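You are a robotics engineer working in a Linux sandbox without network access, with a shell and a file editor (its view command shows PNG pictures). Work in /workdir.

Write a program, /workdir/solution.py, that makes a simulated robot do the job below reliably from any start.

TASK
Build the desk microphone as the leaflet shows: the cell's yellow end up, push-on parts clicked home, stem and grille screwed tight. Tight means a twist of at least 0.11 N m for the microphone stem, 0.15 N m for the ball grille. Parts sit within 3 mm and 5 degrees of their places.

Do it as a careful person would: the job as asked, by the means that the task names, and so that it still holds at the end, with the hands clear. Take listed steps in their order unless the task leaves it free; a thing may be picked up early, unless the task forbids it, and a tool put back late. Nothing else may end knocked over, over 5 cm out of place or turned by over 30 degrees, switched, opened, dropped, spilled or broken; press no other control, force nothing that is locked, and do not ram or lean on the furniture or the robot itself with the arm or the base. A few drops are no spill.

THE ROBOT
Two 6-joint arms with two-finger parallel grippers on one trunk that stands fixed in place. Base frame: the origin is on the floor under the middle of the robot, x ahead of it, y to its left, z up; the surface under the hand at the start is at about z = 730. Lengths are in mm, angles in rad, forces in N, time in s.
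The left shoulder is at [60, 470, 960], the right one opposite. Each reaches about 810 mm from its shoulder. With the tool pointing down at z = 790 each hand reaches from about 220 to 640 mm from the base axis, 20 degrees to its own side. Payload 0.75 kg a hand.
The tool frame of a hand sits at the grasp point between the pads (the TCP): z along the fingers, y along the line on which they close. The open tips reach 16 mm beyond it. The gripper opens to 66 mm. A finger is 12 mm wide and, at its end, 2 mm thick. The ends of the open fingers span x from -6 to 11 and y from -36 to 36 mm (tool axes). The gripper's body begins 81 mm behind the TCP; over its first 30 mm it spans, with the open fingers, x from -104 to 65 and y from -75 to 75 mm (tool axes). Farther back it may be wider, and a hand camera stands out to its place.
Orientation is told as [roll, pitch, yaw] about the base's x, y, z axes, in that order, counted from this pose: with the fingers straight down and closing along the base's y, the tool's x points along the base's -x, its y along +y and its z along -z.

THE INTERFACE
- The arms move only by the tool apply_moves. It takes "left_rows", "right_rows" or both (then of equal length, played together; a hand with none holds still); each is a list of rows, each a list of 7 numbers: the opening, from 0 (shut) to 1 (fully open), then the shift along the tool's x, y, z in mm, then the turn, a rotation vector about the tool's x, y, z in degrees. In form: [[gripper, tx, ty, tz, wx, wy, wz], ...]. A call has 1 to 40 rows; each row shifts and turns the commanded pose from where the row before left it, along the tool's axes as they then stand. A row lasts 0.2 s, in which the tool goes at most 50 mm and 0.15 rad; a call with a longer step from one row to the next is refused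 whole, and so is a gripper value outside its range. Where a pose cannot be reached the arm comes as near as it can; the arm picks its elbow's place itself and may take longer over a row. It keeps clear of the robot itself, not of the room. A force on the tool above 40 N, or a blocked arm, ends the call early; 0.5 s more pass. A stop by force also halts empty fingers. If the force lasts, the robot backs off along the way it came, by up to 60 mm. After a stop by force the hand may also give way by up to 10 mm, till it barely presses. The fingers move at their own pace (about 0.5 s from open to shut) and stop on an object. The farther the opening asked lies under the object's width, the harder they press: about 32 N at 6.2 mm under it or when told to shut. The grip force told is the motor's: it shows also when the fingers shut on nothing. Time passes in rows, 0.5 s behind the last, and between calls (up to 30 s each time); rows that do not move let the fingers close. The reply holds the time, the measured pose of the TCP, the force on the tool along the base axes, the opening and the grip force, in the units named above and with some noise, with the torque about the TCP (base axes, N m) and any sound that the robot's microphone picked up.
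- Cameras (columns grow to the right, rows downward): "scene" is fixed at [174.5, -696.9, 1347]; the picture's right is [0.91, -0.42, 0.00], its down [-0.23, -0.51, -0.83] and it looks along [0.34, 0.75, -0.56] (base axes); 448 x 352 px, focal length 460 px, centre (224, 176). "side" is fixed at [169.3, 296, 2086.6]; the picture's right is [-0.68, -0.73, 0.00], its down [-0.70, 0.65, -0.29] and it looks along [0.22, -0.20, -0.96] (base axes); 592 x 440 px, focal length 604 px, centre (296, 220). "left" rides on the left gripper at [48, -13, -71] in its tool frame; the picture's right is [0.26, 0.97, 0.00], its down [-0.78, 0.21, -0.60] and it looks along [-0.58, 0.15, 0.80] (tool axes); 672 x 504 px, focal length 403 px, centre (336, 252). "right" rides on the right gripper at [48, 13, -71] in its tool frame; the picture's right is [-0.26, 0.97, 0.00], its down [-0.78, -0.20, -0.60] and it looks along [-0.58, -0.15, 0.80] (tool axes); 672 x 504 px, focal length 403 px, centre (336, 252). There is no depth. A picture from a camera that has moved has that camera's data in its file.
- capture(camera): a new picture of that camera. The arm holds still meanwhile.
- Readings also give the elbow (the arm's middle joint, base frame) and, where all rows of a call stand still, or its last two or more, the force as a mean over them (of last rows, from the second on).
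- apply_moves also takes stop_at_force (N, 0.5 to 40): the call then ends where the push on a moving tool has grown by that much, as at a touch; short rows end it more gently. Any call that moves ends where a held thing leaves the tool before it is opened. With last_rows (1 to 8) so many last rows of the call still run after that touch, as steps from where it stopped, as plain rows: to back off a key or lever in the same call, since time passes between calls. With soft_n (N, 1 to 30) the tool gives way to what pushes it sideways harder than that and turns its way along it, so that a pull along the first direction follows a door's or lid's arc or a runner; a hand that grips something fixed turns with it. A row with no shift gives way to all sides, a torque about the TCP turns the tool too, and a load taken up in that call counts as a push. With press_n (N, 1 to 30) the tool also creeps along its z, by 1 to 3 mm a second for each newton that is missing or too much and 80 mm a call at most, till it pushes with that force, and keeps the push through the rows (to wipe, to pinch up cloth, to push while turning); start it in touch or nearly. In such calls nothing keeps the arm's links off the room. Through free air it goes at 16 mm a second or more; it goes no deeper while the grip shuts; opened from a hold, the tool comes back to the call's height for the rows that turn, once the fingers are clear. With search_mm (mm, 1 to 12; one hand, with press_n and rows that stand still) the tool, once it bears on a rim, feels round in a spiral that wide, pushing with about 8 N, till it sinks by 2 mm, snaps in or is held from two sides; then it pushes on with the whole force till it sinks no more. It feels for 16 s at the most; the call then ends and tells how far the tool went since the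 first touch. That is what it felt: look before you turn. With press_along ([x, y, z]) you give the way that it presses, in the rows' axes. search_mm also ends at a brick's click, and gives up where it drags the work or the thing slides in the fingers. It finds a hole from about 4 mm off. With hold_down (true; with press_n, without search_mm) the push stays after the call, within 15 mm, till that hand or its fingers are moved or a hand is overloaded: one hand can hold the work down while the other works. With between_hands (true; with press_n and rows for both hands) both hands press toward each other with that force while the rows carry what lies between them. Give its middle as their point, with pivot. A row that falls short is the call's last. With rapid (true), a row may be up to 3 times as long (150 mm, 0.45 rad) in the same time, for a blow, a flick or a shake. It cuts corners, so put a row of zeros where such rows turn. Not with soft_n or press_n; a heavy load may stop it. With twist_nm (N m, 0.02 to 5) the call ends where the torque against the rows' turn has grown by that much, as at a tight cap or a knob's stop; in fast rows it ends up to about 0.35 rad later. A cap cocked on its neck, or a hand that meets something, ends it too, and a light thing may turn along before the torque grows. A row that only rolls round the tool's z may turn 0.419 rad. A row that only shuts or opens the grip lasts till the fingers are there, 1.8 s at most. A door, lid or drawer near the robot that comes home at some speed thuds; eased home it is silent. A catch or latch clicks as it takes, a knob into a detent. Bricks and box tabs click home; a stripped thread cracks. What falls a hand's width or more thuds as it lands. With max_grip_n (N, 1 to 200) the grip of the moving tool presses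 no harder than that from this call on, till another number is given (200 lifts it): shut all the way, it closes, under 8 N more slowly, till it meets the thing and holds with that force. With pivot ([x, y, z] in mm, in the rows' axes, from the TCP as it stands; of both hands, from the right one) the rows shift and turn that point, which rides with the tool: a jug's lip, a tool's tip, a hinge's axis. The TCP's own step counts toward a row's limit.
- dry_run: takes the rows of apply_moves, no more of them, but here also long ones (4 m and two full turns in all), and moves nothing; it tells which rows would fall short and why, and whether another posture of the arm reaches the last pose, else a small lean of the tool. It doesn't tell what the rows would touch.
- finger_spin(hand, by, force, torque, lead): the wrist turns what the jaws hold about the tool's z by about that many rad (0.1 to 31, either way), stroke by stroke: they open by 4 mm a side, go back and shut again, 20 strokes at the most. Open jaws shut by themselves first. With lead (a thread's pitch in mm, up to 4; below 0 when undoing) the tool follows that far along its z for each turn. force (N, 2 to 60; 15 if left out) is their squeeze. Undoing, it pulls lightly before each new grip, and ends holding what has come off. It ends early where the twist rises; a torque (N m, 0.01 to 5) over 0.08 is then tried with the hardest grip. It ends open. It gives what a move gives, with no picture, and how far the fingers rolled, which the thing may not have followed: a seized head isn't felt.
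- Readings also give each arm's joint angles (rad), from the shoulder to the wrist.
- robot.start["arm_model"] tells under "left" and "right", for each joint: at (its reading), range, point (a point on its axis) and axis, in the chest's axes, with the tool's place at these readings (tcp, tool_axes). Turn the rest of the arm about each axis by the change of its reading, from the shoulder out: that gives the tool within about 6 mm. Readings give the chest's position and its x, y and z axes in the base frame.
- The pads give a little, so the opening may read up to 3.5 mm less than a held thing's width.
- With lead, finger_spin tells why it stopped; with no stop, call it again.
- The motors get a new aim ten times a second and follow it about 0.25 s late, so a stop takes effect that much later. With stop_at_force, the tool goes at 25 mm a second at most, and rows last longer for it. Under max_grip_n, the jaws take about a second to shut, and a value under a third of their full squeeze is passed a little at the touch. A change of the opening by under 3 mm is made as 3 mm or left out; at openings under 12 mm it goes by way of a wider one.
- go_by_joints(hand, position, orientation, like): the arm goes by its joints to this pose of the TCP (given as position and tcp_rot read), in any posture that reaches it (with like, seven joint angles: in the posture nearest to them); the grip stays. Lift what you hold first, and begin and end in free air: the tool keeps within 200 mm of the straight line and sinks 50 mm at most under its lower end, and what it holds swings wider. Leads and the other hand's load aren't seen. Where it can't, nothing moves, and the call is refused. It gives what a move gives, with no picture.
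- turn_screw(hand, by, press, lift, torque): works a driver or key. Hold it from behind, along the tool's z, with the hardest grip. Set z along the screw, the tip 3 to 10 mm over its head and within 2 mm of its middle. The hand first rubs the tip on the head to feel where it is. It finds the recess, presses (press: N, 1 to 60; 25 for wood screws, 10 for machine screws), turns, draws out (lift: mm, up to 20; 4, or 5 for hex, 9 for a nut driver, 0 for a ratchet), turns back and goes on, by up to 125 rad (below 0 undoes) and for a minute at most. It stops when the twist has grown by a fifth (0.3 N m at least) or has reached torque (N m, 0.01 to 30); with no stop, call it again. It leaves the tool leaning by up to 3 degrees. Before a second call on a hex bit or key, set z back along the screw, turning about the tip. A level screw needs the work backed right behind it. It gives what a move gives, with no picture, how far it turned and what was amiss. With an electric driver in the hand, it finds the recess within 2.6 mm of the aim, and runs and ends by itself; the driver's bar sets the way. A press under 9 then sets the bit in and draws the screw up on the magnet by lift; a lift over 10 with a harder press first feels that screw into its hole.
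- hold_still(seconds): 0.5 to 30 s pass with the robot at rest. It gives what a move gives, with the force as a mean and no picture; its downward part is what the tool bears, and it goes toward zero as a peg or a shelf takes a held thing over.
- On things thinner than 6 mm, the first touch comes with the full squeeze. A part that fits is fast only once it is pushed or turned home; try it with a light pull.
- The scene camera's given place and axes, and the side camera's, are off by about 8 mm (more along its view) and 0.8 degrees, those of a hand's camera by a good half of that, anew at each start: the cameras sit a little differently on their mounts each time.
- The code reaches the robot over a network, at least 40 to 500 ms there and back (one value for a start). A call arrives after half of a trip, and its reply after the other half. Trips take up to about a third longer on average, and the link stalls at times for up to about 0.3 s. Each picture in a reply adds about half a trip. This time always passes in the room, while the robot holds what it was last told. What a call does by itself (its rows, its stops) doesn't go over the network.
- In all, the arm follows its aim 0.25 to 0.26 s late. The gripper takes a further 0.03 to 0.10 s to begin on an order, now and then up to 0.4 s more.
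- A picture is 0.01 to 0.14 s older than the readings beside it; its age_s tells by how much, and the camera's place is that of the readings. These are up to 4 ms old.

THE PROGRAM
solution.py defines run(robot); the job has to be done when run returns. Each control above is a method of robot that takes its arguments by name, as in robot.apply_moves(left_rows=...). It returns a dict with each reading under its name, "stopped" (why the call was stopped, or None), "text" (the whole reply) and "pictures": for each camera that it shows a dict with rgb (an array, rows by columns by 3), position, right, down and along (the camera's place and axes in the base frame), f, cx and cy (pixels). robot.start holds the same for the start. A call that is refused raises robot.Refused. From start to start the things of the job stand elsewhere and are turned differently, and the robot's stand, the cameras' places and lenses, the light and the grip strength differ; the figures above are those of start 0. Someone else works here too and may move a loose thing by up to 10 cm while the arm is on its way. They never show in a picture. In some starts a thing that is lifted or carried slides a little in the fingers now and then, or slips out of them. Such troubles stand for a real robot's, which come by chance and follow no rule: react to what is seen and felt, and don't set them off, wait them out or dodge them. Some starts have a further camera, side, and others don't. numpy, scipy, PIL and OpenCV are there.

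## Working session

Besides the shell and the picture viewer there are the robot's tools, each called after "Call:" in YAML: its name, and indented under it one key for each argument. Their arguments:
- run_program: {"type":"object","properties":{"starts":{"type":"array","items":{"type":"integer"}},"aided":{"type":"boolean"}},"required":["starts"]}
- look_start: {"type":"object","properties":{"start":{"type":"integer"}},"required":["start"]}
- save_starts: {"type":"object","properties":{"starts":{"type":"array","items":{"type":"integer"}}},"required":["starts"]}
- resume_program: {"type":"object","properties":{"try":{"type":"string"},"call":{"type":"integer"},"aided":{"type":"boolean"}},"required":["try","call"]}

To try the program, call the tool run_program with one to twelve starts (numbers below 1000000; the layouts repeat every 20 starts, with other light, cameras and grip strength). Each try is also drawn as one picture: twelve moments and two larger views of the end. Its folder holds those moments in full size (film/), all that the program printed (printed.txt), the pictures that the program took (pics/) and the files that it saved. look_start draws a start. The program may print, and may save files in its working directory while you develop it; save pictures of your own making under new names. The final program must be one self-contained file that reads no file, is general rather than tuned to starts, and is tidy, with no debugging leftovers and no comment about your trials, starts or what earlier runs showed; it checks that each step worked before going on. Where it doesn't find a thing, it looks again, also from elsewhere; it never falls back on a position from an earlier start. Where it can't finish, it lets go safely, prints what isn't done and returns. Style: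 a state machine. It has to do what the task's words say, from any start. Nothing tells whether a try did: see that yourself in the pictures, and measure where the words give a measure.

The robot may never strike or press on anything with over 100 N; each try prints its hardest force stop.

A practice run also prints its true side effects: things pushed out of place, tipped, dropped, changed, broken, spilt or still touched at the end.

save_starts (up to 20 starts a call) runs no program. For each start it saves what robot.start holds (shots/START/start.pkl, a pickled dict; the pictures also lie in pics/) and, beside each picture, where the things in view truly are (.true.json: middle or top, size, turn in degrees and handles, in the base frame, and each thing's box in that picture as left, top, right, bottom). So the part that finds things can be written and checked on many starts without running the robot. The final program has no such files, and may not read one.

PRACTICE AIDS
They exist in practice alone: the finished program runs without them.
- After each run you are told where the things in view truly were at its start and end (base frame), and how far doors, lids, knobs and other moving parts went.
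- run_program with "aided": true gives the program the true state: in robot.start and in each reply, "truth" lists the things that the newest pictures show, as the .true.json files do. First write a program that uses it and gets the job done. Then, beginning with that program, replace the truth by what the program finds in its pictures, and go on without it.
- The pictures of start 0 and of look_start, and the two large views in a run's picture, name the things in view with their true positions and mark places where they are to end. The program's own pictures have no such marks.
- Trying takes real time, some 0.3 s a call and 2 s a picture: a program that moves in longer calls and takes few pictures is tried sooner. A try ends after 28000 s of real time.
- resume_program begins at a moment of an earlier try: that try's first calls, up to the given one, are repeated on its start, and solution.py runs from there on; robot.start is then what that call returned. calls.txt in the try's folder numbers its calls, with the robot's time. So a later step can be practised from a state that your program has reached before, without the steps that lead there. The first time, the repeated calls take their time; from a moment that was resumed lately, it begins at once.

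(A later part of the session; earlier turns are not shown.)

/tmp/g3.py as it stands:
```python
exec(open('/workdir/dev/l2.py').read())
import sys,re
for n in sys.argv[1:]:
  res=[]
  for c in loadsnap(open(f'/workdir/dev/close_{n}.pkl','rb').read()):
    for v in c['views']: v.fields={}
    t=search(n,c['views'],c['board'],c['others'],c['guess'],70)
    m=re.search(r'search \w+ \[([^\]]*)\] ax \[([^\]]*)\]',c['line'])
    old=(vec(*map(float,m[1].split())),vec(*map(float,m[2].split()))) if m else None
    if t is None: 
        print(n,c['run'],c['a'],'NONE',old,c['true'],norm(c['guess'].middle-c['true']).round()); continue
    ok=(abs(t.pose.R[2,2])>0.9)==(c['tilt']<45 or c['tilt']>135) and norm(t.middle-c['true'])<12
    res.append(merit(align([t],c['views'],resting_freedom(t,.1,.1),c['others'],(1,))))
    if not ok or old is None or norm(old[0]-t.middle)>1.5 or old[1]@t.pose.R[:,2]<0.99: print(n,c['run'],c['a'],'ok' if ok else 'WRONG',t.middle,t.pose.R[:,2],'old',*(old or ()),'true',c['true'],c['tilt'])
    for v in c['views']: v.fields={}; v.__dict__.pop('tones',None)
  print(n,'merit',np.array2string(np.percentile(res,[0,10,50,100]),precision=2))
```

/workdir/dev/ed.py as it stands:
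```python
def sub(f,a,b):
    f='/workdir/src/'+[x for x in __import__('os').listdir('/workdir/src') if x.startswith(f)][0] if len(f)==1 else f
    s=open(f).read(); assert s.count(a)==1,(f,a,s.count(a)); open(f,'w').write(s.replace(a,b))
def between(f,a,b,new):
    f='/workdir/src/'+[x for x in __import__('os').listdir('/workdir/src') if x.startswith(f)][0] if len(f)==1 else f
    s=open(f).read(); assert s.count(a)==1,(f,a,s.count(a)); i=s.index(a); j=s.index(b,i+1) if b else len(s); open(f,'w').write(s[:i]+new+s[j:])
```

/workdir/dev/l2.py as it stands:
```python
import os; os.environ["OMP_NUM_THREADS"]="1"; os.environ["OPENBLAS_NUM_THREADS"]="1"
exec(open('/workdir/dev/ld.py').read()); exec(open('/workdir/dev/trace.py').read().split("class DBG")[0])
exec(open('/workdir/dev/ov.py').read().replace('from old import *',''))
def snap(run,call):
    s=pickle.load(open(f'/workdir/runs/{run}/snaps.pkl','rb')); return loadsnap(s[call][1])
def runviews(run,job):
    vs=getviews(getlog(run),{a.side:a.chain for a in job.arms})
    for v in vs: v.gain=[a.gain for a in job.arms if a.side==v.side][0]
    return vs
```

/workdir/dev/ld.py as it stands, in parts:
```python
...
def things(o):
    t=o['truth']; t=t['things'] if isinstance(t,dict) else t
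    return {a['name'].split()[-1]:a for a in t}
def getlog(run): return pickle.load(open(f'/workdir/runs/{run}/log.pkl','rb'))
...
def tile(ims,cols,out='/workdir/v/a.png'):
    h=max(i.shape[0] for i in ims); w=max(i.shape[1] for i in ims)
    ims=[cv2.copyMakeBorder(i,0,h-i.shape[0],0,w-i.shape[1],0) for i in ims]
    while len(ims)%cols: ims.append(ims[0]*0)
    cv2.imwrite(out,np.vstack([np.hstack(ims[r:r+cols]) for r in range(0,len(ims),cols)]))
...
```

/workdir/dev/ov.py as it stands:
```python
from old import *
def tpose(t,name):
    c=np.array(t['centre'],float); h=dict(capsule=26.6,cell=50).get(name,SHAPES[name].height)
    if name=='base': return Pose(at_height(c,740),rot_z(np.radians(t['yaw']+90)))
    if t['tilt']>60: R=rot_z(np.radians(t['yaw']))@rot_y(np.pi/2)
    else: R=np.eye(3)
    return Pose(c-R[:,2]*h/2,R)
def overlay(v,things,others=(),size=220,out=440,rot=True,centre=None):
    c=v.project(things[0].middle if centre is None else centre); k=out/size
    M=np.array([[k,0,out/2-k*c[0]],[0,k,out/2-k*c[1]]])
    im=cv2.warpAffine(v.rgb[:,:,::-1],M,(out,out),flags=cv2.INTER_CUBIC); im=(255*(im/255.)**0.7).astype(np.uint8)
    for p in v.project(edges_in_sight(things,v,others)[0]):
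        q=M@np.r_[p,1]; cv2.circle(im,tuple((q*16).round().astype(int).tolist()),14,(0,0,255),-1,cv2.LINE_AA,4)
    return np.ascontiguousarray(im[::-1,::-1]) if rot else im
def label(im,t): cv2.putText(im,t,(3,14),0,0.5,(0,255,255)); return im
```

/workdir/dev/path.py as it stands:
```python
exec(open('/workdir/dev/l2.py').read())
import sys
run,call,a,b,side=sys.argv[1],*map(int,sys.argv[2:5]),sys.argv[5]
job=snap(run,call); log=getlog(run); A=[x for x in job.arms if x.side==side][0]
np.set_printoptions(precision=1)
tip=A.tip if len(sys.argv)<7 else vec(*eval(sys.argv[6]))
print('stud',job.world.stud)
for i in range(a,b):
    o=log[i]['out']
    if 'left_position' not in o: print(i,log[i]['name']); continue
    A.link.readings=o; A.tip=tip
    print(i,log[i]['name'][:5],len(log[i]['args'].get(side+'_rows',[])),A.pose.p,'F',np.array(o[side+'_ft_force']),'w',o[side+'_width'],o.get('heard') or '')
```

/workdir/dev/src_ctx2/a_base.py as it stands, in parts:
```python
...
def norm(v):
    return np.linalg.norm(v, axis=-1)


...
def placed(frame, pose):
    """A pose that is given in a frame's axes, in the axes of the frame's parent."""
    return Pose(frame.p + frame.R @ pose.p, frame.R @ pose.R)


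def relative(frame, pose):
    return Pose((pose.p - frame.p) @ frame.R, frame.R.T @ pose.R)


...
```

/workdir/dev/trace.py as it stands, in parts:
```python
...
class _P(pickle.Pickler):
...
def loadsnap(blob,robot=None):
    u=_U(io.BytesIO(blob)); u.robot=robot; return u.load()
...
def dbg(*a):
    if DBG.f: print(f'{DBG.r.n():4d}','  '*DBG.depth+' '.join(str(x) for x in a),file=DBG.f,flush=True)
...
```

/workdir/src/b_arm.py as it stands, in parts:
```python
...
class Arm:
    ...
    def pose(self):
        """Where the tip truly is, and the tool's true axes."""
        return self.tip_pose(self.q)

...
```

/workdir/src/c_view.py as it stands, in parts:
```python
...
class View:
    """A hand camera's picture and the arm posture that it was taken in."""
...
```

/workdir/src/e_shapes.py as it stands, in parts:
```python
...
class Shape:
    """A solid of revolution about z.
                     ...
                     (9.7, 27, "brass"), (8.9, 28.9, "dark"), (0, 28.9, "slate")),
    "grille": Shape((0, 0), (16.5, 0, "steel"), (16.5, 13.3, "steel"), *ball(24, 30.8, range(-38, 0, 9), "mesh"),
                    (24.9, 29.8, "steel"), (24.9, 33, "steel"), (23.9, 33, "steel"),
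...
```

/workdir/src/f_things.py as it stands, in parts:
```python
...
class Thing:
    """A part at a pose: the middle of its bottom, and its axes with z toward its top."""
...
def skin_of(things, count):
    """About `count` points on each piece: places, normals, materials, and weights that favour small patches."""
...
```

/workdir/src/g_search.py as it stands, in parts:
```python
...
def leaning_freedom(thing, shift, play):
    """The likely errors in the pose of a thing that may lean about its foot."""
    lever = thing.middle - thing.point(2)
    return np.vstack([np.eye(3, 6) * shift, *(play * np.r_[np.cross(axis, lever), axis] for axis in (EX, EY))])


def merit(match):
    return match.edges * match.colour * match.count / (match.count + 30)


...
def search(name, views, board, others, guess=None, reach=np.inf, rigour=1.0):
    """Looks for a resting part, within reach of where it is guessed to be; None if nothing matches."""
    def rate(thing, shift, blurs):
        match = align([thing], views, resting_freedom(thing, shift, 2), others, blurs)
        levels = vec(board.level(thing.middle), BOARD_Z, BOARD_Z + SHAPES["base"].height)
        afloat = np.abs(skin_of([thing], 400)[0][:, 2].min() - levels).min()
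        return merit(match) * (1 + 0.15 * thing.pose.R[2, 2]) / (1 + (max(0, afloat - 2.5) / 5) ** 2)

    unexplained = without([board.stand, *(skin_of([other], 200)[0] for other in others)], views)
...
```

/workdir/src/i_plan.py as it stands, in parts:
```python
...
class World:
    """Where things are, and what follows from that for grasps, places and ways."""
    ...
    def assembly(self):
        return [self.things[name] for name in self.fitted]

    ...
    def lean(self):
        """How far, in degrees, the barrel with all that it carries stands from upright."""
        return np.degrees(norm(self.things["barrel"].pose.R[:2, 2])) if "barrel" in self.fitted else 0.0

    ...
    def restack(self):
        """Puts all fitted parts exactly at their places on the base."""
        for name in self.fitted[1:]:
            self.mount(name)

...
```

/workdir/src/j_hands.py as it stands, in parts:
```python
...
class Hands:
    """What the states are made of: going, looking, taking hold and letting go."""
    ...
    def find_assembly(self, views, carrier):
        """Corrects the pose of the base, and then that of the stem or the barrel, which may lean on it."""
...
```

View /workdir/v/a.png

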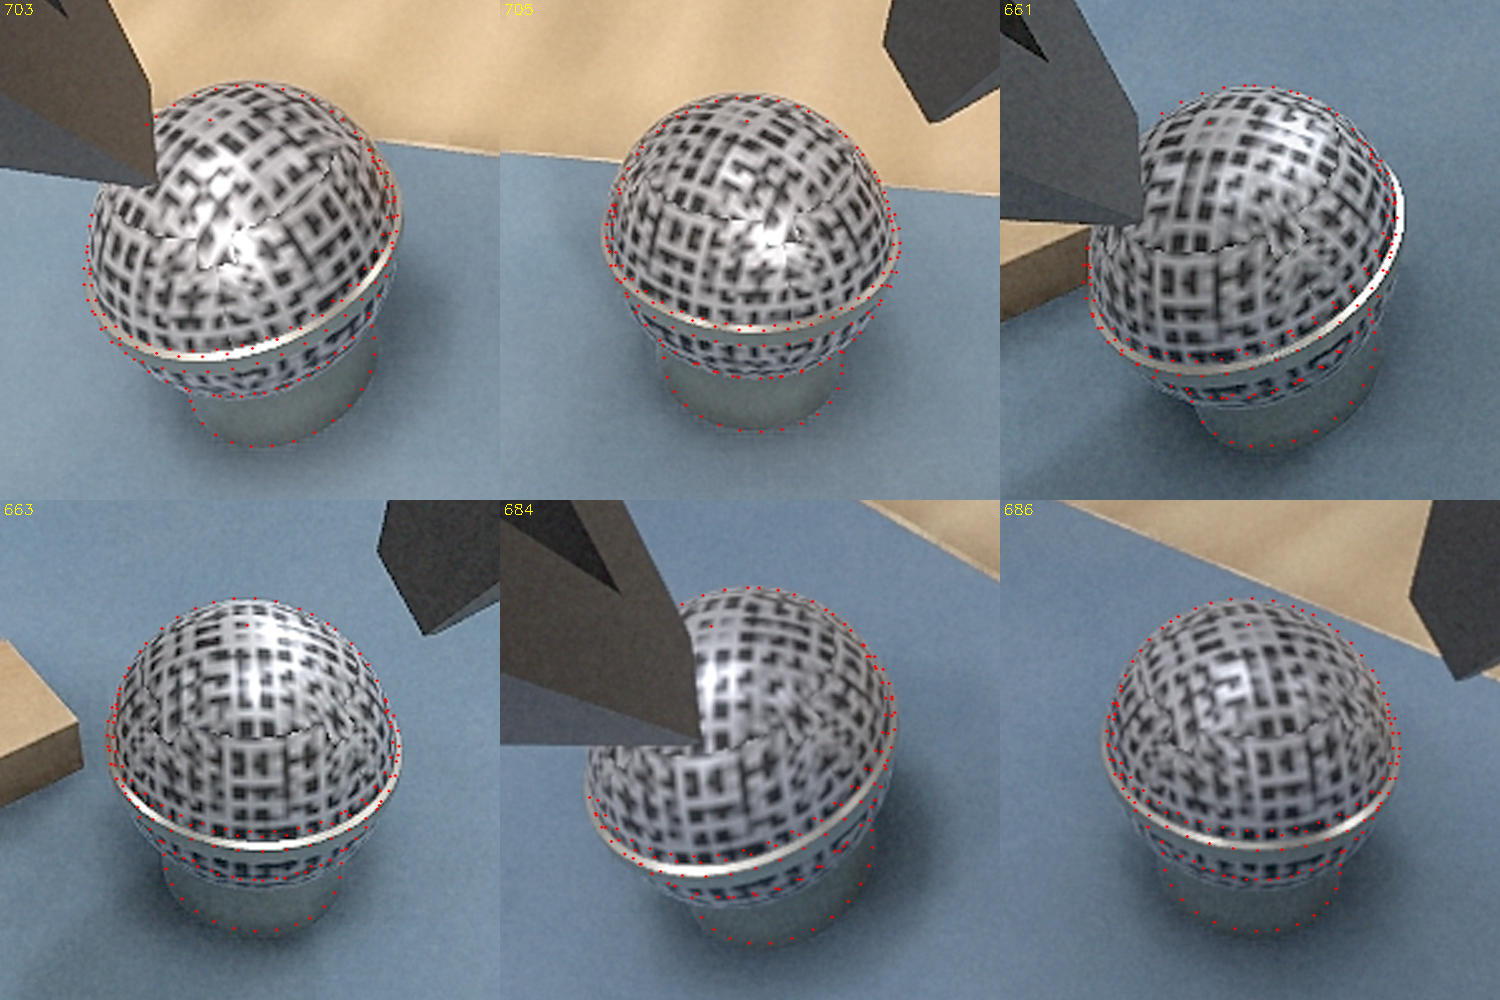

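```bash
cd /workdir; python - <<'E'
exec(open('/workdir/dev/ed.py').read())
sub('e','''Shape((0, 0), (16.5, 0, "steel"), (16.5, 13.3, "steel"), *ball''','''Shape((0, 0), (16.5, 0, "steel"), (16.5, 13.3, "mirror"), *ball''')
E
sed -i "s/or norm(old\[0\]-t.middle)>1.5 or old\[1\]@t.pose.R\[:,2\]<0.99:/or norm(old[0]-t.middle)>4.5:/" /tmp/g3.py; python /tmp/g3.py grille | cut -c1-170
```

```text
grille 034_start12 211 NONE None [552.0, -191.0, 768.0] 208.0
grille 034_start12 316 NONE None [552.0, -191.0, 768.0] 208.0
grille 034_start3 762 WRONG [ 559.4 -278.5  764.1] [-0.8  0.5  0.4] old [ 548.6 -271.7  768.7] [0. 0. 1.] true [556.0, -270.0, 768.0] 0
grille 037_start21 705 ok [ 313.8 -235.2  769.2] [0. 0. 1.] old [ 314.9 -236.4  759.8] [-0.4  0.9  0.3] true [315.0, -235.0, 768.0] 0
grille 037_start21 711 ok [ 313.7 -235.4  769.3] [0. 0. 1.] old [ 315.  -236.6  758.5] [-0.4  0.8  0.3] true [315.0, -235.0, 768.0] 0
grille 037_start27 635 ok [300.1 -22.3 769.3] [0. 0. 1.] old [308.5 -17.8 765.6] [-0.8 -0.5  0.5] true [297.0, -23.0, 768.0] 0
grille 038_start15 60 NONE None [315.0, -41.0, 768.0] 87.0
grille 039_start18 652 ok [ 315.  -246.8  768.6] [0. 0. 1.] old [ 317.7 -253.   766. ] [-0.4  0.8  0.5] true [311.0, -247.0, 768.0] 0
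grille 039_start18 662 ok [ 314.9 -246.5  768.8] [0. 0. 1.] old [ 316.3 -252.4  766. ] [-0.2  0.8  0.6] true [311.0, -247.0, 768.0] 0
grille 039_start18 667 ok [ 313.8 -248.4  766.7] [0. 0. 1.] old [ 316.2 -246.7  763.2] [0. 0. 1.] true [311.0, -247.0, 768.0] 0
grille 039_start18 672 ok [ 314.4 -245.7  768.7] [0. 0. 1.] old [ 315.9 -251.1  764.4] [0. 0. 1.] true [311.0, -247.0, 768.0] 0
grille 039_start23 772 WRONG [ 555.7 -276.1  766.4] [-0.8  0.5  0.4] old [ 558.3 -277.8  763.6] [-0.8  0.5  0.5] true [556.0, -270.0, 768.0] 0
grille 039_start23 829 WRONG [ 559.9 -271.8  766.5] [-0.8  0.5  0.4] old [ 554.3 -269.1  765.5] [0. 0. 1.] true [560.0, -265.0, 768.0] 0
grille merit [0.2  0.24 0.27 0.37]
```

```bash
cd /workdir; cat > /tmp/g5.py <<'E'
exec(open('/workdir/dev/l2.py').read())
cases=[c for c in loadsnap(open('/workdir/dev/close_grille.pkl','rb').read()) if (c['run'],c['a']) in(('034_start3',762),('039_start23',772),('039_start23',829))]
_al=align
def align(things,views,fr,others,blurs):
    m=_al(things,views,fr,others,blurs); t=things[0]
    if len(blurs)==2: print('  ',t.middle,t.pose.R[:,2],'e%.2f c%.2f n%d m%.2f'%(*m,merit(m)),'bottom %.1f'%skin_of([t],400)[0][:,2].min())
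    return m
ims=[]
for c in cases:
    for v in c['views']: v.fields={}
    print(c['run'],c['guess'].middle,c['guess'].pose.R[:,2])
    t=search('grille',c['views'],c['board'],c['others'],c['guess'],70)
    for v in c['views']: ims.append(label(overlay(v,[t],size=200,out=400),str(v.i)))
tile(ims[:6],3)
E
python /tmp/g5.py
```

```text
034_start3 [ 550.5 -271.9  765.7] [0. 0. 1.]
   [ 548.3 -271.1  769.6] [0. 0. 1.] e0.31 c0.91 n267 m0.26 bottom 742.2
   [ 548.4 -271.1  769.6] [0. 0. 1.] e0.31 c0.91 n267 m0.26 bottom 742.2
   [ 559.5 -278.5  764.1] [-0.8  0.5  0.4] e0.35 c0.95 n195 m0.29 bottom 739.4
   [ 557.3 -276.5  761.4] [ 0.8 -0.5  0.3] e0.19 c0.82 n267 m0.14 bottom 737.9
039_start23 [ 548.5 -271.7  766.8] [0. 0. 1.]
   [ 548.7 -271.1  768.7] [0. 0. 1.] e0.32 c0.92 n270 m0.27 bottom 741.3
   [ 548.7 -271.2  768.6] [0. 0. 1.] e0.32 c0.92 n270 m0.27 bottom 741.2
   [ 555.7 -276.1  766.4] [-0.8  0.5  0.4] e0.36 c0.94 n200 m0.29 bottom 741.7
   [ 555.6 -275.3  762.1] [ 0.8 -0.5  0.3] e0.18 c0.79 n277 m0.12 bottom 738.9
039_start23 [ 553.  -267.2  766.2] [0. 0. 1.]
   [ 559.9 -271.8  766.6] [-0.8  0.5  0.4] e0.34 c0.93 n201 m0.27 bottom 742.1
   [ 552.6 -267.3  768.4] [0. 0. 1.] e0.31 c0.90 n271 m0.25 bottom 741.0
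   [ 552.7 -267.2  768.4] [0. 0. 1.] e0.31 c0.90 n270 m0.25 bottom 741.0
   [ 562.3 -271.7  769. ] [ 0.8 -0.5  0.3] e0.13 c0.82 n266 m0.10 bottom 746.0
```

View /workdir/v/a.png

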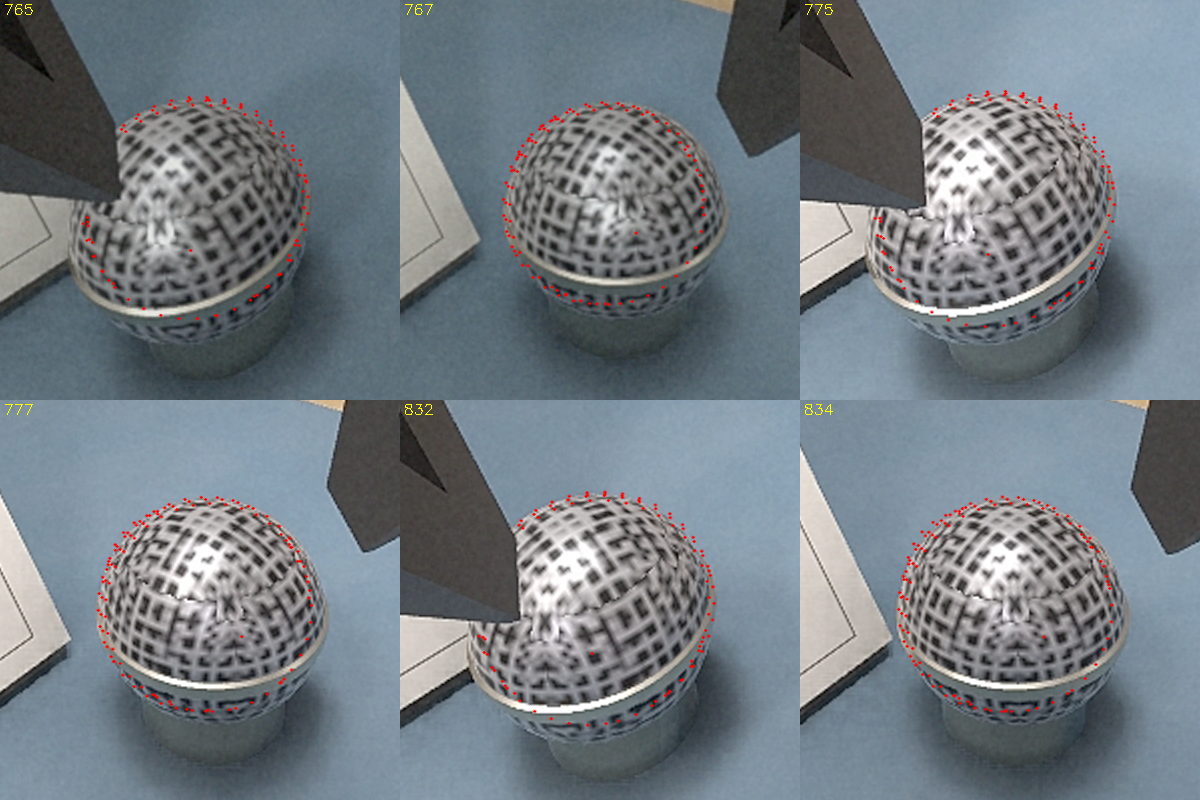

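```bash
cd /workdir; python - <<'E'
exec(open('/workdir/dev/ed.py').read())
sub('g','''        return merit(match) * (1 + 0.15 * thing.pose.R[2, 2]) / (1 + (max(0, afloat - 2.5) / 5) ** 2)
''','''        upright = thing.pose.R[2, 2]
        expected = guess is not None and abs(upright - guess.pose.R[2, 2]) < 0.3
        return merit(match) * (1 + 0.15 * upright + 0.2 * expected) / (1 + (max(0, afloat - 2.5) / 5) ** 2)
''')
E
python /tmp/g3.py grille | grep -v " ok " | cut -c1-170; grep -h "END grille\|END stem\|END barrel" runs/039_start1[78]/dbg.txt; grep -n "align x5" runs/039_start1[78]/dbg.txt | tail -12 | cut -c1-200
```

```text
grille 034_start12 211 NONE None [552.0, -191.0, 768.0] 208.0
grille 034_start12 316 NONE None [552.0, -191.0, 768.0] 208.0
grille 038_start15 60 NONE None [315.0, -41.0, 768.0] 87.0
grille merit [0.2  0.24 0.26 0.37]
1117 END stem true [313.  33. 800.] tilt 0 yaw -13.0
1117 END barrel true [313.  34. 869.] tilt 1 yaw 55.0
1117 END grille true [313.  35. 923.] tilt 1 yaw -53.0
 863 END stem true [280.  37. 800.] tilt 0 yaw -3.0
 863 END barrel true [280.  38. 868.] tilt 1 yaw 108.0
 863 END grille true [280.  39. 922.] tilt 1 yaw 83.0
runs/039_start17/dbg.txt:373: 926   align x5 barrel [317.2  33.  868.2] ax [0.049 0.004 0.999] moved [1.9 0.5 0.5] e0.26 c0.80 n570 m0.20 true [314.  35. 868.] tilt 4 yaw 61.0 
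runs/039_start17/dbg.txt:457:1066   align x5 barrel [315.   36.2 868.1] ax [-0.003  0.048  0.999] moved [-0.2  2.2  0.2] e0.36 c0.90 n390 m0.30 true [313.  36. 869.] tilt 3 yaw 55.0 
runs/039_start17/dbg.txt:463:1077   align x5 barrel [315.   36.2 868.4] ax [-0.005  0.054  0.999] moved [-0.2  2.3  0.5] e0.35 c0.77 n946 m0.27 true [313.  36. 869.] tilt 3 yaw 55.0 
runs/039_start17/dbg.txt:469:1103   align x5 barrel [314.9  34.7 868.4] ax [-0.007  0.005  1.   ] moved [-0.3  0.5  0.6] e0.40 c0.88 n396 m0.33 true [313.  34. 869.] tilt 1 yaw 55.0 
runs/039_start17/dbg.txt:475:1114   align x5 barrel [315.2  34.6 868.2] ax [0.001 0.009 1.   ] moved [0.  0.4 0.3] e0.37 c0.77 n961 m0.28 true [313.  34. 869.] tilt 1 yaw 55.0 
runs/039_start18/dbg.txt:316: 761   align x5 barrel [283.6  35.8 868. ] ax [ 0.008 -0.013  1.   ] moved [ 0.3 -0.4  0.4] e0.34 c0.81 n591 m0.26 true [279.  37. 868.] tilt 1 yaw 110.0 
runs/039_start18/dbg.txt:357: 849   align x5 barrel [282.7  37.1 868.5] ax [-0.005  0.01   1.   ] moved [-0.   0.5  0.2] e0.38 c0.90 n371 m0.32 true [280.  38. 868.] tilt 1 yaw 108.0 
runs/039_start18/dbg.txt:363: 860   align x5 barrel [282.5  37.  868.5] ax [-0.005  0.007  1.   ] moved [-0.2  0.3  0.1] e0.43 c0.85 n980 m0.35 true [280.  38. 868.] tilt 1 yaw 108.0 
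```

```bash
cd /workdir; cat > /tmp/h1.py <<'E'
exec(open('/workdir/dev/l2.py').read())
import glob,re
cases=[]
for d in sorted(glob.glob('/workdir/runs/039_start*')):
    run=d.split('/')[-1]; L=open(d+'/dbg.txt').read()
    cs=[int(x) for x in re.findall(r'(\d+) == check grille',L)]
    if not cs: continue
    ends=[int(x) for x in re.findall(r'(\d+) == (?:straighten grille|finish)',L)]
    job=snap(run,cs[0]); vs=runviews(run,job); log=getlog(run)
    for a in cs:
        b=min(e for e in ends if e>a); job=snap(run,a); views=[v for v in vs if a<v.i<=b]
        tr={}
        for i in range(a,b+1):
            if log[i]['out'].get('truth'): tr.update(things(log[i]['out']))
        cases.append(dict(run=run,a=a,views=views,things=job.world.things,fitted=job.world.fitted,true={k:tr[k] for k in('stem','barrel','grille','capsule') if k in tr}))
        print(run,a,len(views),{k:(tr[k]['centre'],tr[k]['tilt']) for k in('stem','barrel','grille') if k in tr})
with open('/workdir/dev/lean.pkl','wb') as f: _P(f).dump(cases)
print(tr['grille'])
E
python /tmp/h1.py
```

```text
039_start17 1060 6 {'stem': ([313.0, 33.0, 800.0], 0), 'barrel': ([313.0, 36.0, 869.0], 3), 'grille': ([313.0, 39.0, 923.0], 3)}
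039_start17 1098 6 {'stem': ([313.0, 33.0, 800.0], 0), 'barrel': ([313.0, 34.0, 869.0], 1), 'grille': ([313.0, 35.0, 923.0], 1)}
039_start18 843 6 {'stem': ([280.0, 37.0, 800.0], 0), 'barrel': ([280.0, 38.0, 868.0], 1), 'grille': ([280.0, 39.0, 922.0], 1)}
039_start20 802 6 {'stem': ([353.0, 66.0, 800.0], 0), 'barrel': ([353.0, 66.0, 868.0], 1), 'grille': ([354.0, 65.0, 922.0], 1)}
039_start23 981 6 {'stem': ([342.0, 59.0, 800.0], 0), 'barrel': ([343.0, 59.0, 868.0], 2), 'grille': ([344.0, 60.0, 922.0], 2)}
039_start23 1020 6 {'stem': ([342.0, 59.0, 800.0], 0), 'barrel': ([342.0, 59.0, 868.0], 1), 'grille': ([341.0, 58.0, 922.0], 1)}
039_start28 845 6 {'stem': ([305.0, 74.0, 800.0], 0), 'barrel': ([304.0, 74.0, 868.0], 1), 'grille': ([303.0, 75.0, 922.0], 1)}
039_start28 886 6 {'stem': ([305.0, 74.0, 800.0], 0), 'barrel': ([305.0, 75.0, 868.0], 1), 'grille': ([304.0, 75.0, 922.0], 1)}
039_start41 883 6 {'stem': ([335.0, 66.0, 800.0], 0), 'barrel': ([335.0, 66.0, 868.0], 0), 'grille': ([335.0, 67.0, 922.0], 0)}
{'name': 'ball grille', 'centre': [335.0, 67.0, 922.0], 'size': [49.0, 49.0, 56.0], 'yaw': -145.0, 'tilt': 0, 'foot_top_z': [894.0, 950.0]}
```

```bash
cd /workdir; cat > /tmp/h2.py <<'E'
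exec(open('/workdir/dev/l2.py').read())
np.set_printoptions(precision=1)
_ef=View.edge_field
for c in loadsnap(open('/workdir/dev/lean.pkl','rb').read()):
    W=World(None,None); W.things=c['things']; W.fitted=c['fitted']; H=Hands(W); out=[]
    for force in (1,None):
        View.edge_field=lambda s,b,t: _ef(s,b,force or t)
        views=[copy.copy(v) for v in c['views']]
        H.find_assembly(views[:2],'barrel'); first=(W.things['grille'].middle-W.things['stem'].middle)[:2]
        W.restack(); firm, upper = W.assembly[:4], W.assembly[4:]; views=views[2:]
        for view in views:
            seen = [Thing(thing.name, thing.pose) for thing in firm]
            align(seen, [view], np.diag([2, 2, 2, 0.01, 0.01, 0.01]), upper, (4, 2, 1, 1))
            view.eye = placed(firm[0].pose, relative(seen[0].pose, view.eye))
        m=align(upper, views, leaning_freedom(upper[0], 0.2, 0.05), firm, (6, 3, 1.5, 1))
        out+=[first,(W.things['grille'].middle-W.things['stem'].middle)[:2],round(merit(m),2),'|']
    print(c['run'],c['a'],*out,'true',(np.array(c['true']['grille']['centre'])-c['true']['stem']['centre'])[:2],c['true']['grille']['tilt'])
E
python /tmp/h2.py
```

```text
039_start17 1060 [-0.4  4.8] [-0.4  5.1] 0.28 | [0.9 5.6] [-0.3  5.2] 0.32 | true [0. 6.] 3
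039_start17 1098 [-0.7  0.8] [0.1 0.9] 0.3 | [-0.8  0.8] [0.2 0.9] 0.34 | true [0. 2.] 1
039_start18 843 [-0.3  1. ] [-0.4  0.9] 0.37 | [0.2 1.7] [-0.4  1.2] 0.4 | true [0. 2.] 1
039_start20 802 [ 0.8 -0.6] [ 0.6 -0. ] 0.32 | [ 1.3 -0.6] [ 1.1 -0.8] 0.35 | true [ 1. -1.] 1
039_start23 981 [1.9 1. ] [2.2 0.7] 0.31 | [1.8 1.9] [2.3 0.8] 0.35 | true [2. 1.] 2
039_start23 1020 [-1.1 -0.9] [-0.8 -0.4] 0.32 | [-1.2 -0.8] [-0.6 -0.8] 0.35 | true [-1. -1.] 1
039_start28 845 [-2.  -0.3] [-1.8  0.1] 0.36 | [-1.6 -0.4] [-1.7 -0.1] 0.39 | true [-2.  1.] 1
039_start28 886 [-1.7  0. ] [-1.3 -0.1] 0.37 | [-1.2 -0.5] [-1.3 -0.1] 0.4 | true [-1.  1.] 1
039_start41 883 [0.  0.9] [1.  1.4] 0.32 | [0. 1.] [1.2 1.4] 0.35 | true [0. 1.] 0
```

```bash
cd /workdir; dev/sum.sh 039 | grep -A1 "start17" | cut -c1-600; awk '$1>=205 && $1<=300' runs/039_start17/dbg.txt | grep -v "search" | cut -c1-190 | head -30; python dev/path.py 039_start17 $(grep -m1 "== drag" runs/039_start17/dbg.txt | awk '{print $1}') 228 241 left "3,0,15.75" | cut -c1-150; grep -l "left the tool" runs/03*/dbg.txt
```

```text
--- 039_start17
| cap@60: F D | cell@95: F D | capsule@131: F [149 the left hand has not got hold of the capsule] R SV F D | @213: drag [237 the right arm was stopped: stopped in row 4 (right hand): the held thing left the tool; the commanded pose is now the measured one] R SV | cap@267: F O C | knob@309: F O C | stem@362: F D F O S C | barrel@496: F D F F D F O C | cell@628: F O C | ring@690: F O C ST C | capsule@768: F O C P C | grille@863: F O S C ST C finish t=1422 n=1114
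 210   push l 4N miss [ 0.4 -0.5  8.1] n6 clicks 0 F[-1.2  1.4  8.8] w22.8 
 213 == choose capsule t=330
 213 == drag  t=330
 219   align x1 base [425.  -99.8 752.2] ax [0. 0. 1.] moved [ 0.  -0.4 -0.1] e0.56 c0.97 n534 m0.51 true [ 423. -100.  758.] tilt 0 yaw -90.0 
 228   lower r to [447.  -99.9 768.2] miss [0.8 0.3 0.4] n7 trim [-0.1 -1.3  5.   4.5 -0.2 -7.7] F[0.9 0.5 1.3] w30.0 
 229   shut r stud at [446.6 -99.3 768.2] F[-2.8 -2.3  3. ] w9.1 grip 33.1 
 237   apply_moves STOPPED stopped in row 4 (right hand): the held thing left the tool; the commanded pose is now the measured one 
 237   !! TROUBLE the right arm was stopped: stopped in row 4 (right hand): the held thing left the tool; the commanded pose is now the measured one @ play < send < glide < drag
 237 == recover  t=363
 242 == survey  t=369
 267 == identify  t=409
 267   align x1 base [308.7  11.  752.4] ax [0. 0. 1.] moved [ 0.7 -1.   0.4] e0.59 c0.98 n672 m0.55 true [307.  11. 758.] tilt 0 yaw -18.0 
 267   align x1 base [308.7  11.  752.4] ax [0. 0. 1.] moved [ 0. -0.  0.] e0.57 c0.98 n673 m0.53 true [307.  11. 758.] tilt 0 yaw -18.0 
 267   align x1 base [423.8 -99.6 752.2] ax [0. 0. 1.] moved [-1.3  0.3 -0.1] e0.01 c0.00 n733 m0.00 true [307.  11. 758.] tilt 0 yaw -18.0 
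 267   align x1 base [423.6 -99.7 752.4] ax [0. 0. 1.] moved [-0.2 -0.1  0.2] e0.01 c0.00 n733 m0.00 true [307.  11. 758.] tilt 0 yaw -18.0 
 267 == choose  t=409
 267   berth [294.5  37.  764.4] from [315.2  32.  764.4] 
 267 == fetch cap t=409
 267   plan cap right cost 0.9 lean 0 open 38 q [1.02 0.53 1.9  0.   0.7  0.99] 
 282   lower r to [ 269.  -131.7  750. ] miss [-0.3  0.1  0.4] n8 trim [  5.5   1.3   8.8  -5.  -10.1   1.3] F[ 0.3 -0.6  1.5] w38.0 
 283   shut r cap at [ 268.7 -131.5  750.4] F[ 0.1 -1.4  1.7] w20.9 grip 33.2 
 284   align(hand) x1 cap [ 3.5  0.4 12.8] ax [-0.001  0.004 -1.   ] moved [0.8 0.4 0.6] e0.63 c0.96 n109 m0.47 true [ 5.3 -0.7 13.4] 
 284   align(hand) x1 cap [ 3.3  0.3 13.2] ax [-0.001  0.007 -1.   ] moved [0.6 0.3 1. ] e0.64 c0.96 n112 m0.49 true [ 5.3 -0.7 13.4] 
 285 == carry cap t=459
 285   dest seat [328.3 -20.2 776.4] cost 0.7 slant -0 
 285 == offer cap t=459
 289   align(hand) x1 cap [ 3.4  0.4 13. ] ax [ 0.011 -0.    -1.   ] moved [-0.1  0.1  0.2] e0.61 c0.67 n224 m0.36 true [ 2.7  2.4 13.3] 
 289   align(hand) x1 cap [ 3.1  0.3 13.6] ax [ 0.014  0.004 -1.   ] moved [-0.4 -0.1  0.9] e0.60 c0.68 n232 m0.36 true [ 2.7  2.4 13.3] 
 289   align x1 base [308.6  10.5 752.5] ax [0. 0. 1.] moved [-0.1 -0.5  0.2] e0.53 c0.97 n449 m0.49 true [307.  11. 758.] tilt 0 yaw -18.0 
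 296   lower r to [328.1 -20.9 774.5] miss [0.1 0.7 0.3] n6 trim [ 6.1 -0.6  4.6 -3.7  0.8  1.2] F[-0.7 -1.6  1.1] w20.9 
stud [447.  -99.4 764.4]
228 apply 0 [ 244.3  421.5 1006. ] F [ 1.6 -0.7  1.2] w 41.0 
229 apply 0 [ 244.2  421.6 1006. ] F [ 1.7 -1.7  0.2] w 41.0 
230 apply 0 [ 244.2  421.6 1006. ] F [ 1.8 -0.2  0.3] w 41.0 
231 apply 0 [ 244.1  421.7 1005.9] F [ 0.3 -0.9  0.1] w 41.0 
232 apply 0 [ 244.1  421.7 1005.8] F [ 2.  -1.4  0.9] w 41.0 
233 apply 0 [ 244.1  421.7 1005.8] F [ 1.3 -0.5  0.4] w 41.0 
234 apply 0 [ 244.   421.8 1005.8] F [ 1.6 -0.3 -0.6] w 41.0 
235 apply 0 [ 244.   421.9 1005.8] F [ 0.3 -1.   0.7] w 41.0 
236 apply 0 [ 243.9  421.9 1005.8] F [ 0.3 -0.3  0.2] w 41.0 
237 apply 0 [ 243.9  422.  1005.8] F [1.4 0.1 0.4] w 41.0 
238 apply 1 [ 243.8  422.  1005.7] F [-2.  -0.4 -1.3] w 57.0 
239 apply 1 [ 242.   423.2 1005.8] F [-0.4  1.4 -2. ] w 57.0 
240 apply 0 [ 242.   423.1 1006. ] F [ 0.5  1.3 -1.9] w 57.0 
runs/034_start3/dbg.txt
runs/039_start17/dbg.txt
runs/039_start23/dbg.txt
```

```bash
cd /workdir; cat > /tmp/m.py <<'E'
exec(open('/workdir/dev/l2.py').read())
import glob,re
for d in sorted(glob.glob('/workdir/runs/03[4-9]_start*')):
    run=d.split('/')[-1]
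    try: log=getlog(run); L=open(d+'/dbg.txt').read()
    except Exception: continue
    if not L.lstrip().startswith('0 '): continue
    shuts=[(int(a),n) for a,n in re.findall(r'(\d+)\s+shut \w (\w+)',L)]
    last={}; ev=[]
    for i,e in enumerate(log):
        if not e['out'].get('truth'): continue
        for n,t in things(e['out']).items():
            c=np.array(t['centre'])
            if n in last and norm(c-last[n][1])>12:
                touched=[a for a,m in shuts if a<=i and (m==n or (n=='base' and m=='stud'))]
                if not touched or (n=='base' and touched[-1]<last[n][0]-30): ev.append(f"{n} {last[n][0]}..{i} by {norm(c-last[n][1]):.0f}")
            last[n]=(i,c)
    print(run,ev, re.findall(r'(\d+)\s+!! TROUBLE (.{0,45})',L)[:3])
E
python /tmp/m.py | cut -c1-260
```

```text
034_start0 ['barrel 96..97 by 17'] []
034_start12 ['barrel 91..92 by 18'] [('130', "the work is out of the hand's reach @ reach <"), ('190', "the work is out of the hand's reach @ reach <"), ('216', 'the grille is not where it was seen @ fetch')]
034_start19 ['barrel 122..123 by 19'] [('60', 'the knob was not found @ identify'), ('81', 'the knob was not found @ identify'), ('224', 'the knob was not found @ choose')]
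034_start3 ['barrel 88..89 by 18'] [('461', 'the left arm was stopped: stopped in row 3 (l')]
034_start6 ['barrel 74..75 by 13'] []
034_start8 ['barrel 76..77 by 17'] []
037_start12 [] []
037_start19 [] [('182', 'the knob is not where it was seen @ fetch'), ('220', 'the knob is not where it was seen @ fetch'), ('258', 'the knob is not where it was seen @ fetch')]
037_start21 ['barrel 77..78 by 17', 'cap 100..101 by 70'] [('111', 'the left hand has not got hold of the cap @ s'), ('727', 'the grille does not sit in the hand as it sho'), ('733', 'the grille does not sit in the hand as it sho')]
037_start22 ['barrel 78..79 by 14'] []
037_start24 ['barrel 75..76 by 19'] []
037_start25 ['barrel 67..68 by 77'] [('79', 'the left hand has not got hold of the barrel ')]
037_start27 [] []
038_start10 ['barrel 79..80 by 19'] [('193', 'there is no way to take the stem @ fetch'), ('220', 'there is no way to take the stem @ fetch')]
038_start11 ['barrel 94..95 by 14'] [('679', 'the grille does not sit in the hand as it sho')]
038_start13 [] []
038_start14 [] []
038_start15 ['grille 63..64 by 88'] [('65', 'the grille is not where it was seen @ fetch')]
038_start16 ['barrel 76..77 by 16'] []
038_start9 [] []
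039_start17 ['capsule 137..138 by 52'] [('149', 'the left hand has not got hold of the capsule'), ('237', 'the right arm was stopped: stopped in row 4 (')]
039_start18 ['barrel 76..77 by 20', 'grille 461..462 by 89'] []
039_start20 ['barrel 93..94 by 15'] []
039_start23 ['barrel 94..95 by 13'] [('468', 'the left arm was stopped: stopped in row 1 (l'), ('800', 'the right arm was stopped: stopped in row 3 (')]
039_start28 ['barrel 93..94 by 19'] []
039_start39 ['barrel 76..77 by 19', 'stem 133..134 by 57'] [('177', 'the knob is not where it was seen @ fetch'), ('210', 'there is no way to take the knob @ fetch')]
039_start41 ['barrel 76..77 by 20', 'cap 99..100 by 71'] [('107', 'the left hand has not got hold of the cap @ s')]
```

```bash
cd /workdir; cat > /tmp/m.py <<'E'
exec(open('/workdir/dev/l2.py').read())
for run in ('039_start18','039_start28'):
    log=getlog(run); last=None
    for i,e in enumerate(log[:380]):
        if not e['out'].get('truth'): continue
        t=things(e['out']).get('barrel')
        if t and (t['centre'],t['yaw'])!=last: print(run,i,e['name'],e['out'].get('clock'),t['centre'],t['yaw'],t['tilt']); last=(t['centre'],t['yaw'])
E
python /tmp/m.py | head -50
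```

```text
039_start18 0 start 0.0 [296.0, 318.0, 756.0] -127.0 90
039_start18 76 apply_moves 140.0 [296.0, 318.0, 756.0] -41.0 90
039_start18 77 apply_moves 141.7 [312.0, 306.0, 756.0] -37.0 90
039_start28 0 start 0.0 [469.0, 441.0, 756.0] -153.0 90
039_start28 93 apply_moves 180.9 [469.0, 441.0, 756.0] 144.0 90
039_start28 94 apply_moves 182.0 [461.0, 458.0, 756.0] 117.0 90
039_start28 95 apply_moves 183.0 [460.0, 459.0, 756.0] 117.0 90
```

```bash
cd /workdir; awk '$1>=445 && $1<=470' runs/039_start23/dbg.txt | cut -c1-200; echo; awk '$1>=440 && $1<=463' runs/034_start3/dbg.txt | cut -c1-200; python - <<'E'
exec(open('/workdir/dev/l2.py').read())
for run,a,b in (('039_start23',463,473),('034_start3',457,464),('039_start23',797,803)):
    log=getlog(run)
    for i in range(a,b):
        o=log[i]['out']; s='left' if a<700 else 'right'
        if 'left_position' in o: print(run,i,log[i]['name'],len(log[i]['args'].get(s+'_rows',[])),o['clock'],o[s+'_position'],o[s+'_width'],o[s+'_grasp_force'],o[s+'_ft_force'],o.get('heard'),[(t['centre'],t['tilt']) for n,t in things(o).items() if n==('barrel' if a<700 else 'grille')] if o.get('truth') else '')
E
```

```text
 445   align x4 base [315.3  49.4 752. ] ax [0. 0. 1.] moved [-0.3  1.1  0.7] e0.56 c0.94 n708 m0.50 true [321.  50. 758.] tilt 0 yaw -70.0 
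 445   align x1 stem [335.9  57.  800. ] ax [ 0.004 -0.001  1.   ] moved [-0.2  0.   0. ] e0.50 c0.86 n340 m0.39 true [342.  58. 800.] tilt 0 yaw -1.0 
 445   align x1 stem [335.8  57.  800.1] ax [ 0.004 -0.001  1.   ] moved [-0.   0.   0.1] e0.50 c0.86 n340 m0.39 true [342.  58. 800.] tilt 0 yaw -1.0 
 445 == choose stem t=567
 445 == fetch barrel t=567
 445   plan barrel left cost 5.5 lean 28 open 48 q [ 0.94  0.69  1.67 -0.75  0.65 -1.53] 
 450   search barrel [438.9 107.6 755.1] ax [-0.989 -0.15  -0.008] e0.44 c0.87 n339 m0.35 true [444. 109. 756.] tilt 90 yaw -82.0 
 450 == choose barrel t=576
 450 == fetch barrel t=576
 450   plan barrel left cost 12.1 lean 0 open 48 q [ 0.78  0.83  1.27 -0.01  1.02  0.89] 
 455   search barrel [438.3 107.7 755. ] ax [-0.988 -0.152 -0.   ] e0.47 c0.93 n403 m0.40 true [444. 109. 756.] tilt 90 yaw -82.0 
 464   lower l to [428.9 106.2 755. ] miss [ 0.6  0.1 -0.2] n7 trim [-2.9 -1.6  3.1 -1.6  5.6 -4.5] F[-2.  -0.5  2.2] w47.8 
 465   shut l barrel at [428.9 107.2 754.2] F[-1.5  1.2  3.1] w29.3 grip 28.0 
 466   align(hand) x1 barrel [-7.6 -0.1  9.3] ax [1.    0.016 0.002] moved [-1.2 -0.1 -0.6] e0.53 c0.79 n299 m0.38 true [-13.6   0.8   8.7] 
 466   align(hand) x1 barrel [-7.6  0.4  9.4] ax [ 1.    -0.    -0.001] moved [-1.3  0.4 -0.5] e0.34 c0.78 n300 m0.24 true [-13.6   0.8   8.7] 
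 467 == carry barrel t=602
 467   dest lay [388. 216. 758.] cost 12.1 slant 90 
 467 == set_down barrel t=602
 468   apply_moves STOPPED stopped in row 1 (left hand): the held thing left the tool; the commanded pose is now the measured one 
 468   !! TROUBLE the left arm was stopped: stopped in row 1 (left hand): the held thing left the tool; the commanded pose is now the measured one @ play < send < sweep < travel < set_down
 468 == recover barrel t=603

 442   push l 4N miss [ 1.6 -0.4  8.6] n7  F[0.6 0.1 6.7] w28.8 
 445 == choose barrel t=657
 445 == fetch barrel t=657
 445   plan barrel left cost 3.5 lean 28 open 48 q [0.63 0.87 1.29 0.04 1.45 0.06] 
 450   search barrel [384.2 228.4 755. ] ax [ 0.852 -0.523 -0.011] e0.38 c0.92 n365 m0.33 true [389. 231. 756.] tilt 90 yaw 59.0 
 458   lower l to [392.3 223.4 754.9] miss [-0.4  0.2 -0.7] n6 trim [ -1.   12.9 -11.7  -2.6  -2.1  -0.6] F[-5.5  3.8  1.6] w47.8 
 459   shut l barrel at [392.6 223.7 754. ] F[-4.9  4.3  0.7] w31.2 grip 32.8 
 460   align(hand) x1 barrel [10.7 -0.5 13.5] ax [-0.885 -0.004 -0.465] moved [-1.2 -0.5 -0.9] e0.42 c0.92 n201 m0.34 true [ 9.2  3.5 11.4] 
 460   align(hand) x1 barrel [12.6 -0.9 11.7] ax [-0.901  0.004 -0.435] moved [ 0.6 -0.9 -2.7] e0.45 c0.91 n200 m0.35 true [ 9.2  3.5 11.4] 
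 461   apply_moves STOPPED stopped in row 3 (left hand): the held thing left the tool; the commanded pose is now the measured one 
 461   !! TROUBLE the left arm was stopped: stopped in row 3 (left hand): the held thing left the tool; the commanded pose is now the measured one @ play < send < glide < fetch
 461 == recover barrel t=678
039_start23 463 apply_moves 1 597.9 [436.7, 103.8, 768.7] 47.8 0.0 [0.5, -1.4, 2.1] None [([444.0, 109.0, 756.0], 90)]
039_start23 464 apply_moves 1 598.7 [435.9, 104.5, 765.4] 47.8 0.0 [-2.0, -0.5, 2.2] None [([444.0, 109.0, 756.0], 90)]
039_start23 465 apply_moves 1 600.2 [435.4, 105.4, 764.7] 29.3 28.0 [-1.5, 1.2, 3.1] None [([444.0, 110.0, 756.0], 90)]
039_start23 467 apply_moves 3 602.0 [434.5, 106.5, 805.2] 30.2 0.2 [-0.1, -0.7, -2.8] None [([423.0, 104.0, 761.0], 105)]
039_start23 468 apply_moves 23 603.2 [437.3, 105.4, 808.2] 0.0 22.3 [-0.9, 0.9, 0.0] None [([423.0, 146.0, 756.0], 90)]
039_start23 469 apply_moves 1 604.2 [436.9, 105.3, 808.2] 16.1 0.0 [-1.2, 1.2, -0.1] None [([423.0, 150.0, 756.0], 90)]
039_start23 470 apply_moves 2 605.2 [437.5, 103.7, 810.8] 16.1 0.2 [0.9, -0.8, -3.3] None [([423.0, 150.0, 756.0], 90)]
039_start23 471 apply_moves 0 606.0 [437.8, 103.5, 811.9] 16.1 0.0 [0.1, -0.6, -2.9] None [([423.0, 150.0, 756.0], 90)]
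039_start23 472 apply_moves 0 606.9 [437.9, 103.4, 812.3] 16.1 0.0 [0.3, -0.5, -2.1] None [([423.0, 150.0, 756.0], 90)]
034_start3 457 apply_moves 1 673.3 [402.6, 219.4, 763.1] 47.8 0.2 [-4.7, 3.2, 2.1] None [([389.0, 231.0, 756.0], 90)]
034_start3 458 apply_moves 1 674.3 [402.4, 219.5, 760.1] 47.8 0.0 [-5.5, 3.8, 1.6] None [([389.0, 231.0, 756.0], 90)]
034_start3 459 apply_moves 1 675.5 [403.0, 219.5, 759.9] 31.2 32.8 [-4.9, 4.3, 0.7] None [([389.0, 230.0, 756.0], 90)]
034_start3 461 apply_moves 3 678.3 [405.7, 217.9, 803.9] 0.0 24.0 [2.6, -0.9, -0.2] None [([385.0, 213.0, 756.0], 90)]
034_start3 462 apply_moves 1 679.5 [404.8, 218.8, 804.5] 16.0 0.1 [-2.9, 2.5, 0.4] None [([385.0, 213.0, 756.0], 90)]
034_start3 463 apply_moves 2 680.8 [406.2, 217.8, 807.5] 16.0 0.0 [1.8, -0.5, -3.2] None [([385.0, 213.0, 756.0], 90)]
039_start23 797 apply_moves 1 1020.7 [551.4, -268.2, 777.0] 66.0 0.1 [-3.1, -1.4, 2.1] None [([556.0, -270.0, 768.0], 0)]
039_start23 798 apply_moves 1 1022.2 [552.0, -267.4, 776.7] 47.0 27.7 [-4.2, -2.8, 2.3] None [([556.0, -269.0, 768.0], 0)]
039_start23 800 apply_moves 3 1024.6 [552.1, -266.6, 819.0] 0.0 21.4 [-1.6, -1.2, -0.1] None [([560.0, -265.0, 768.0], 0)]
039_start23 801 apply_moves 0 1025.4 [552.2, -266.6, 819.0] 0.0 20.5 [-2.1, -0.2, 0.3] None [([560.0, -265.0, 768.0], 0)]
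039_start23 802 apply_moves 0 1026.3 [552.2, -266.6, 819.1] 0.0 21.3 [-1.4, -0.5, 0.1] None [([560.0, -265.0, 768.0], 0)]
```

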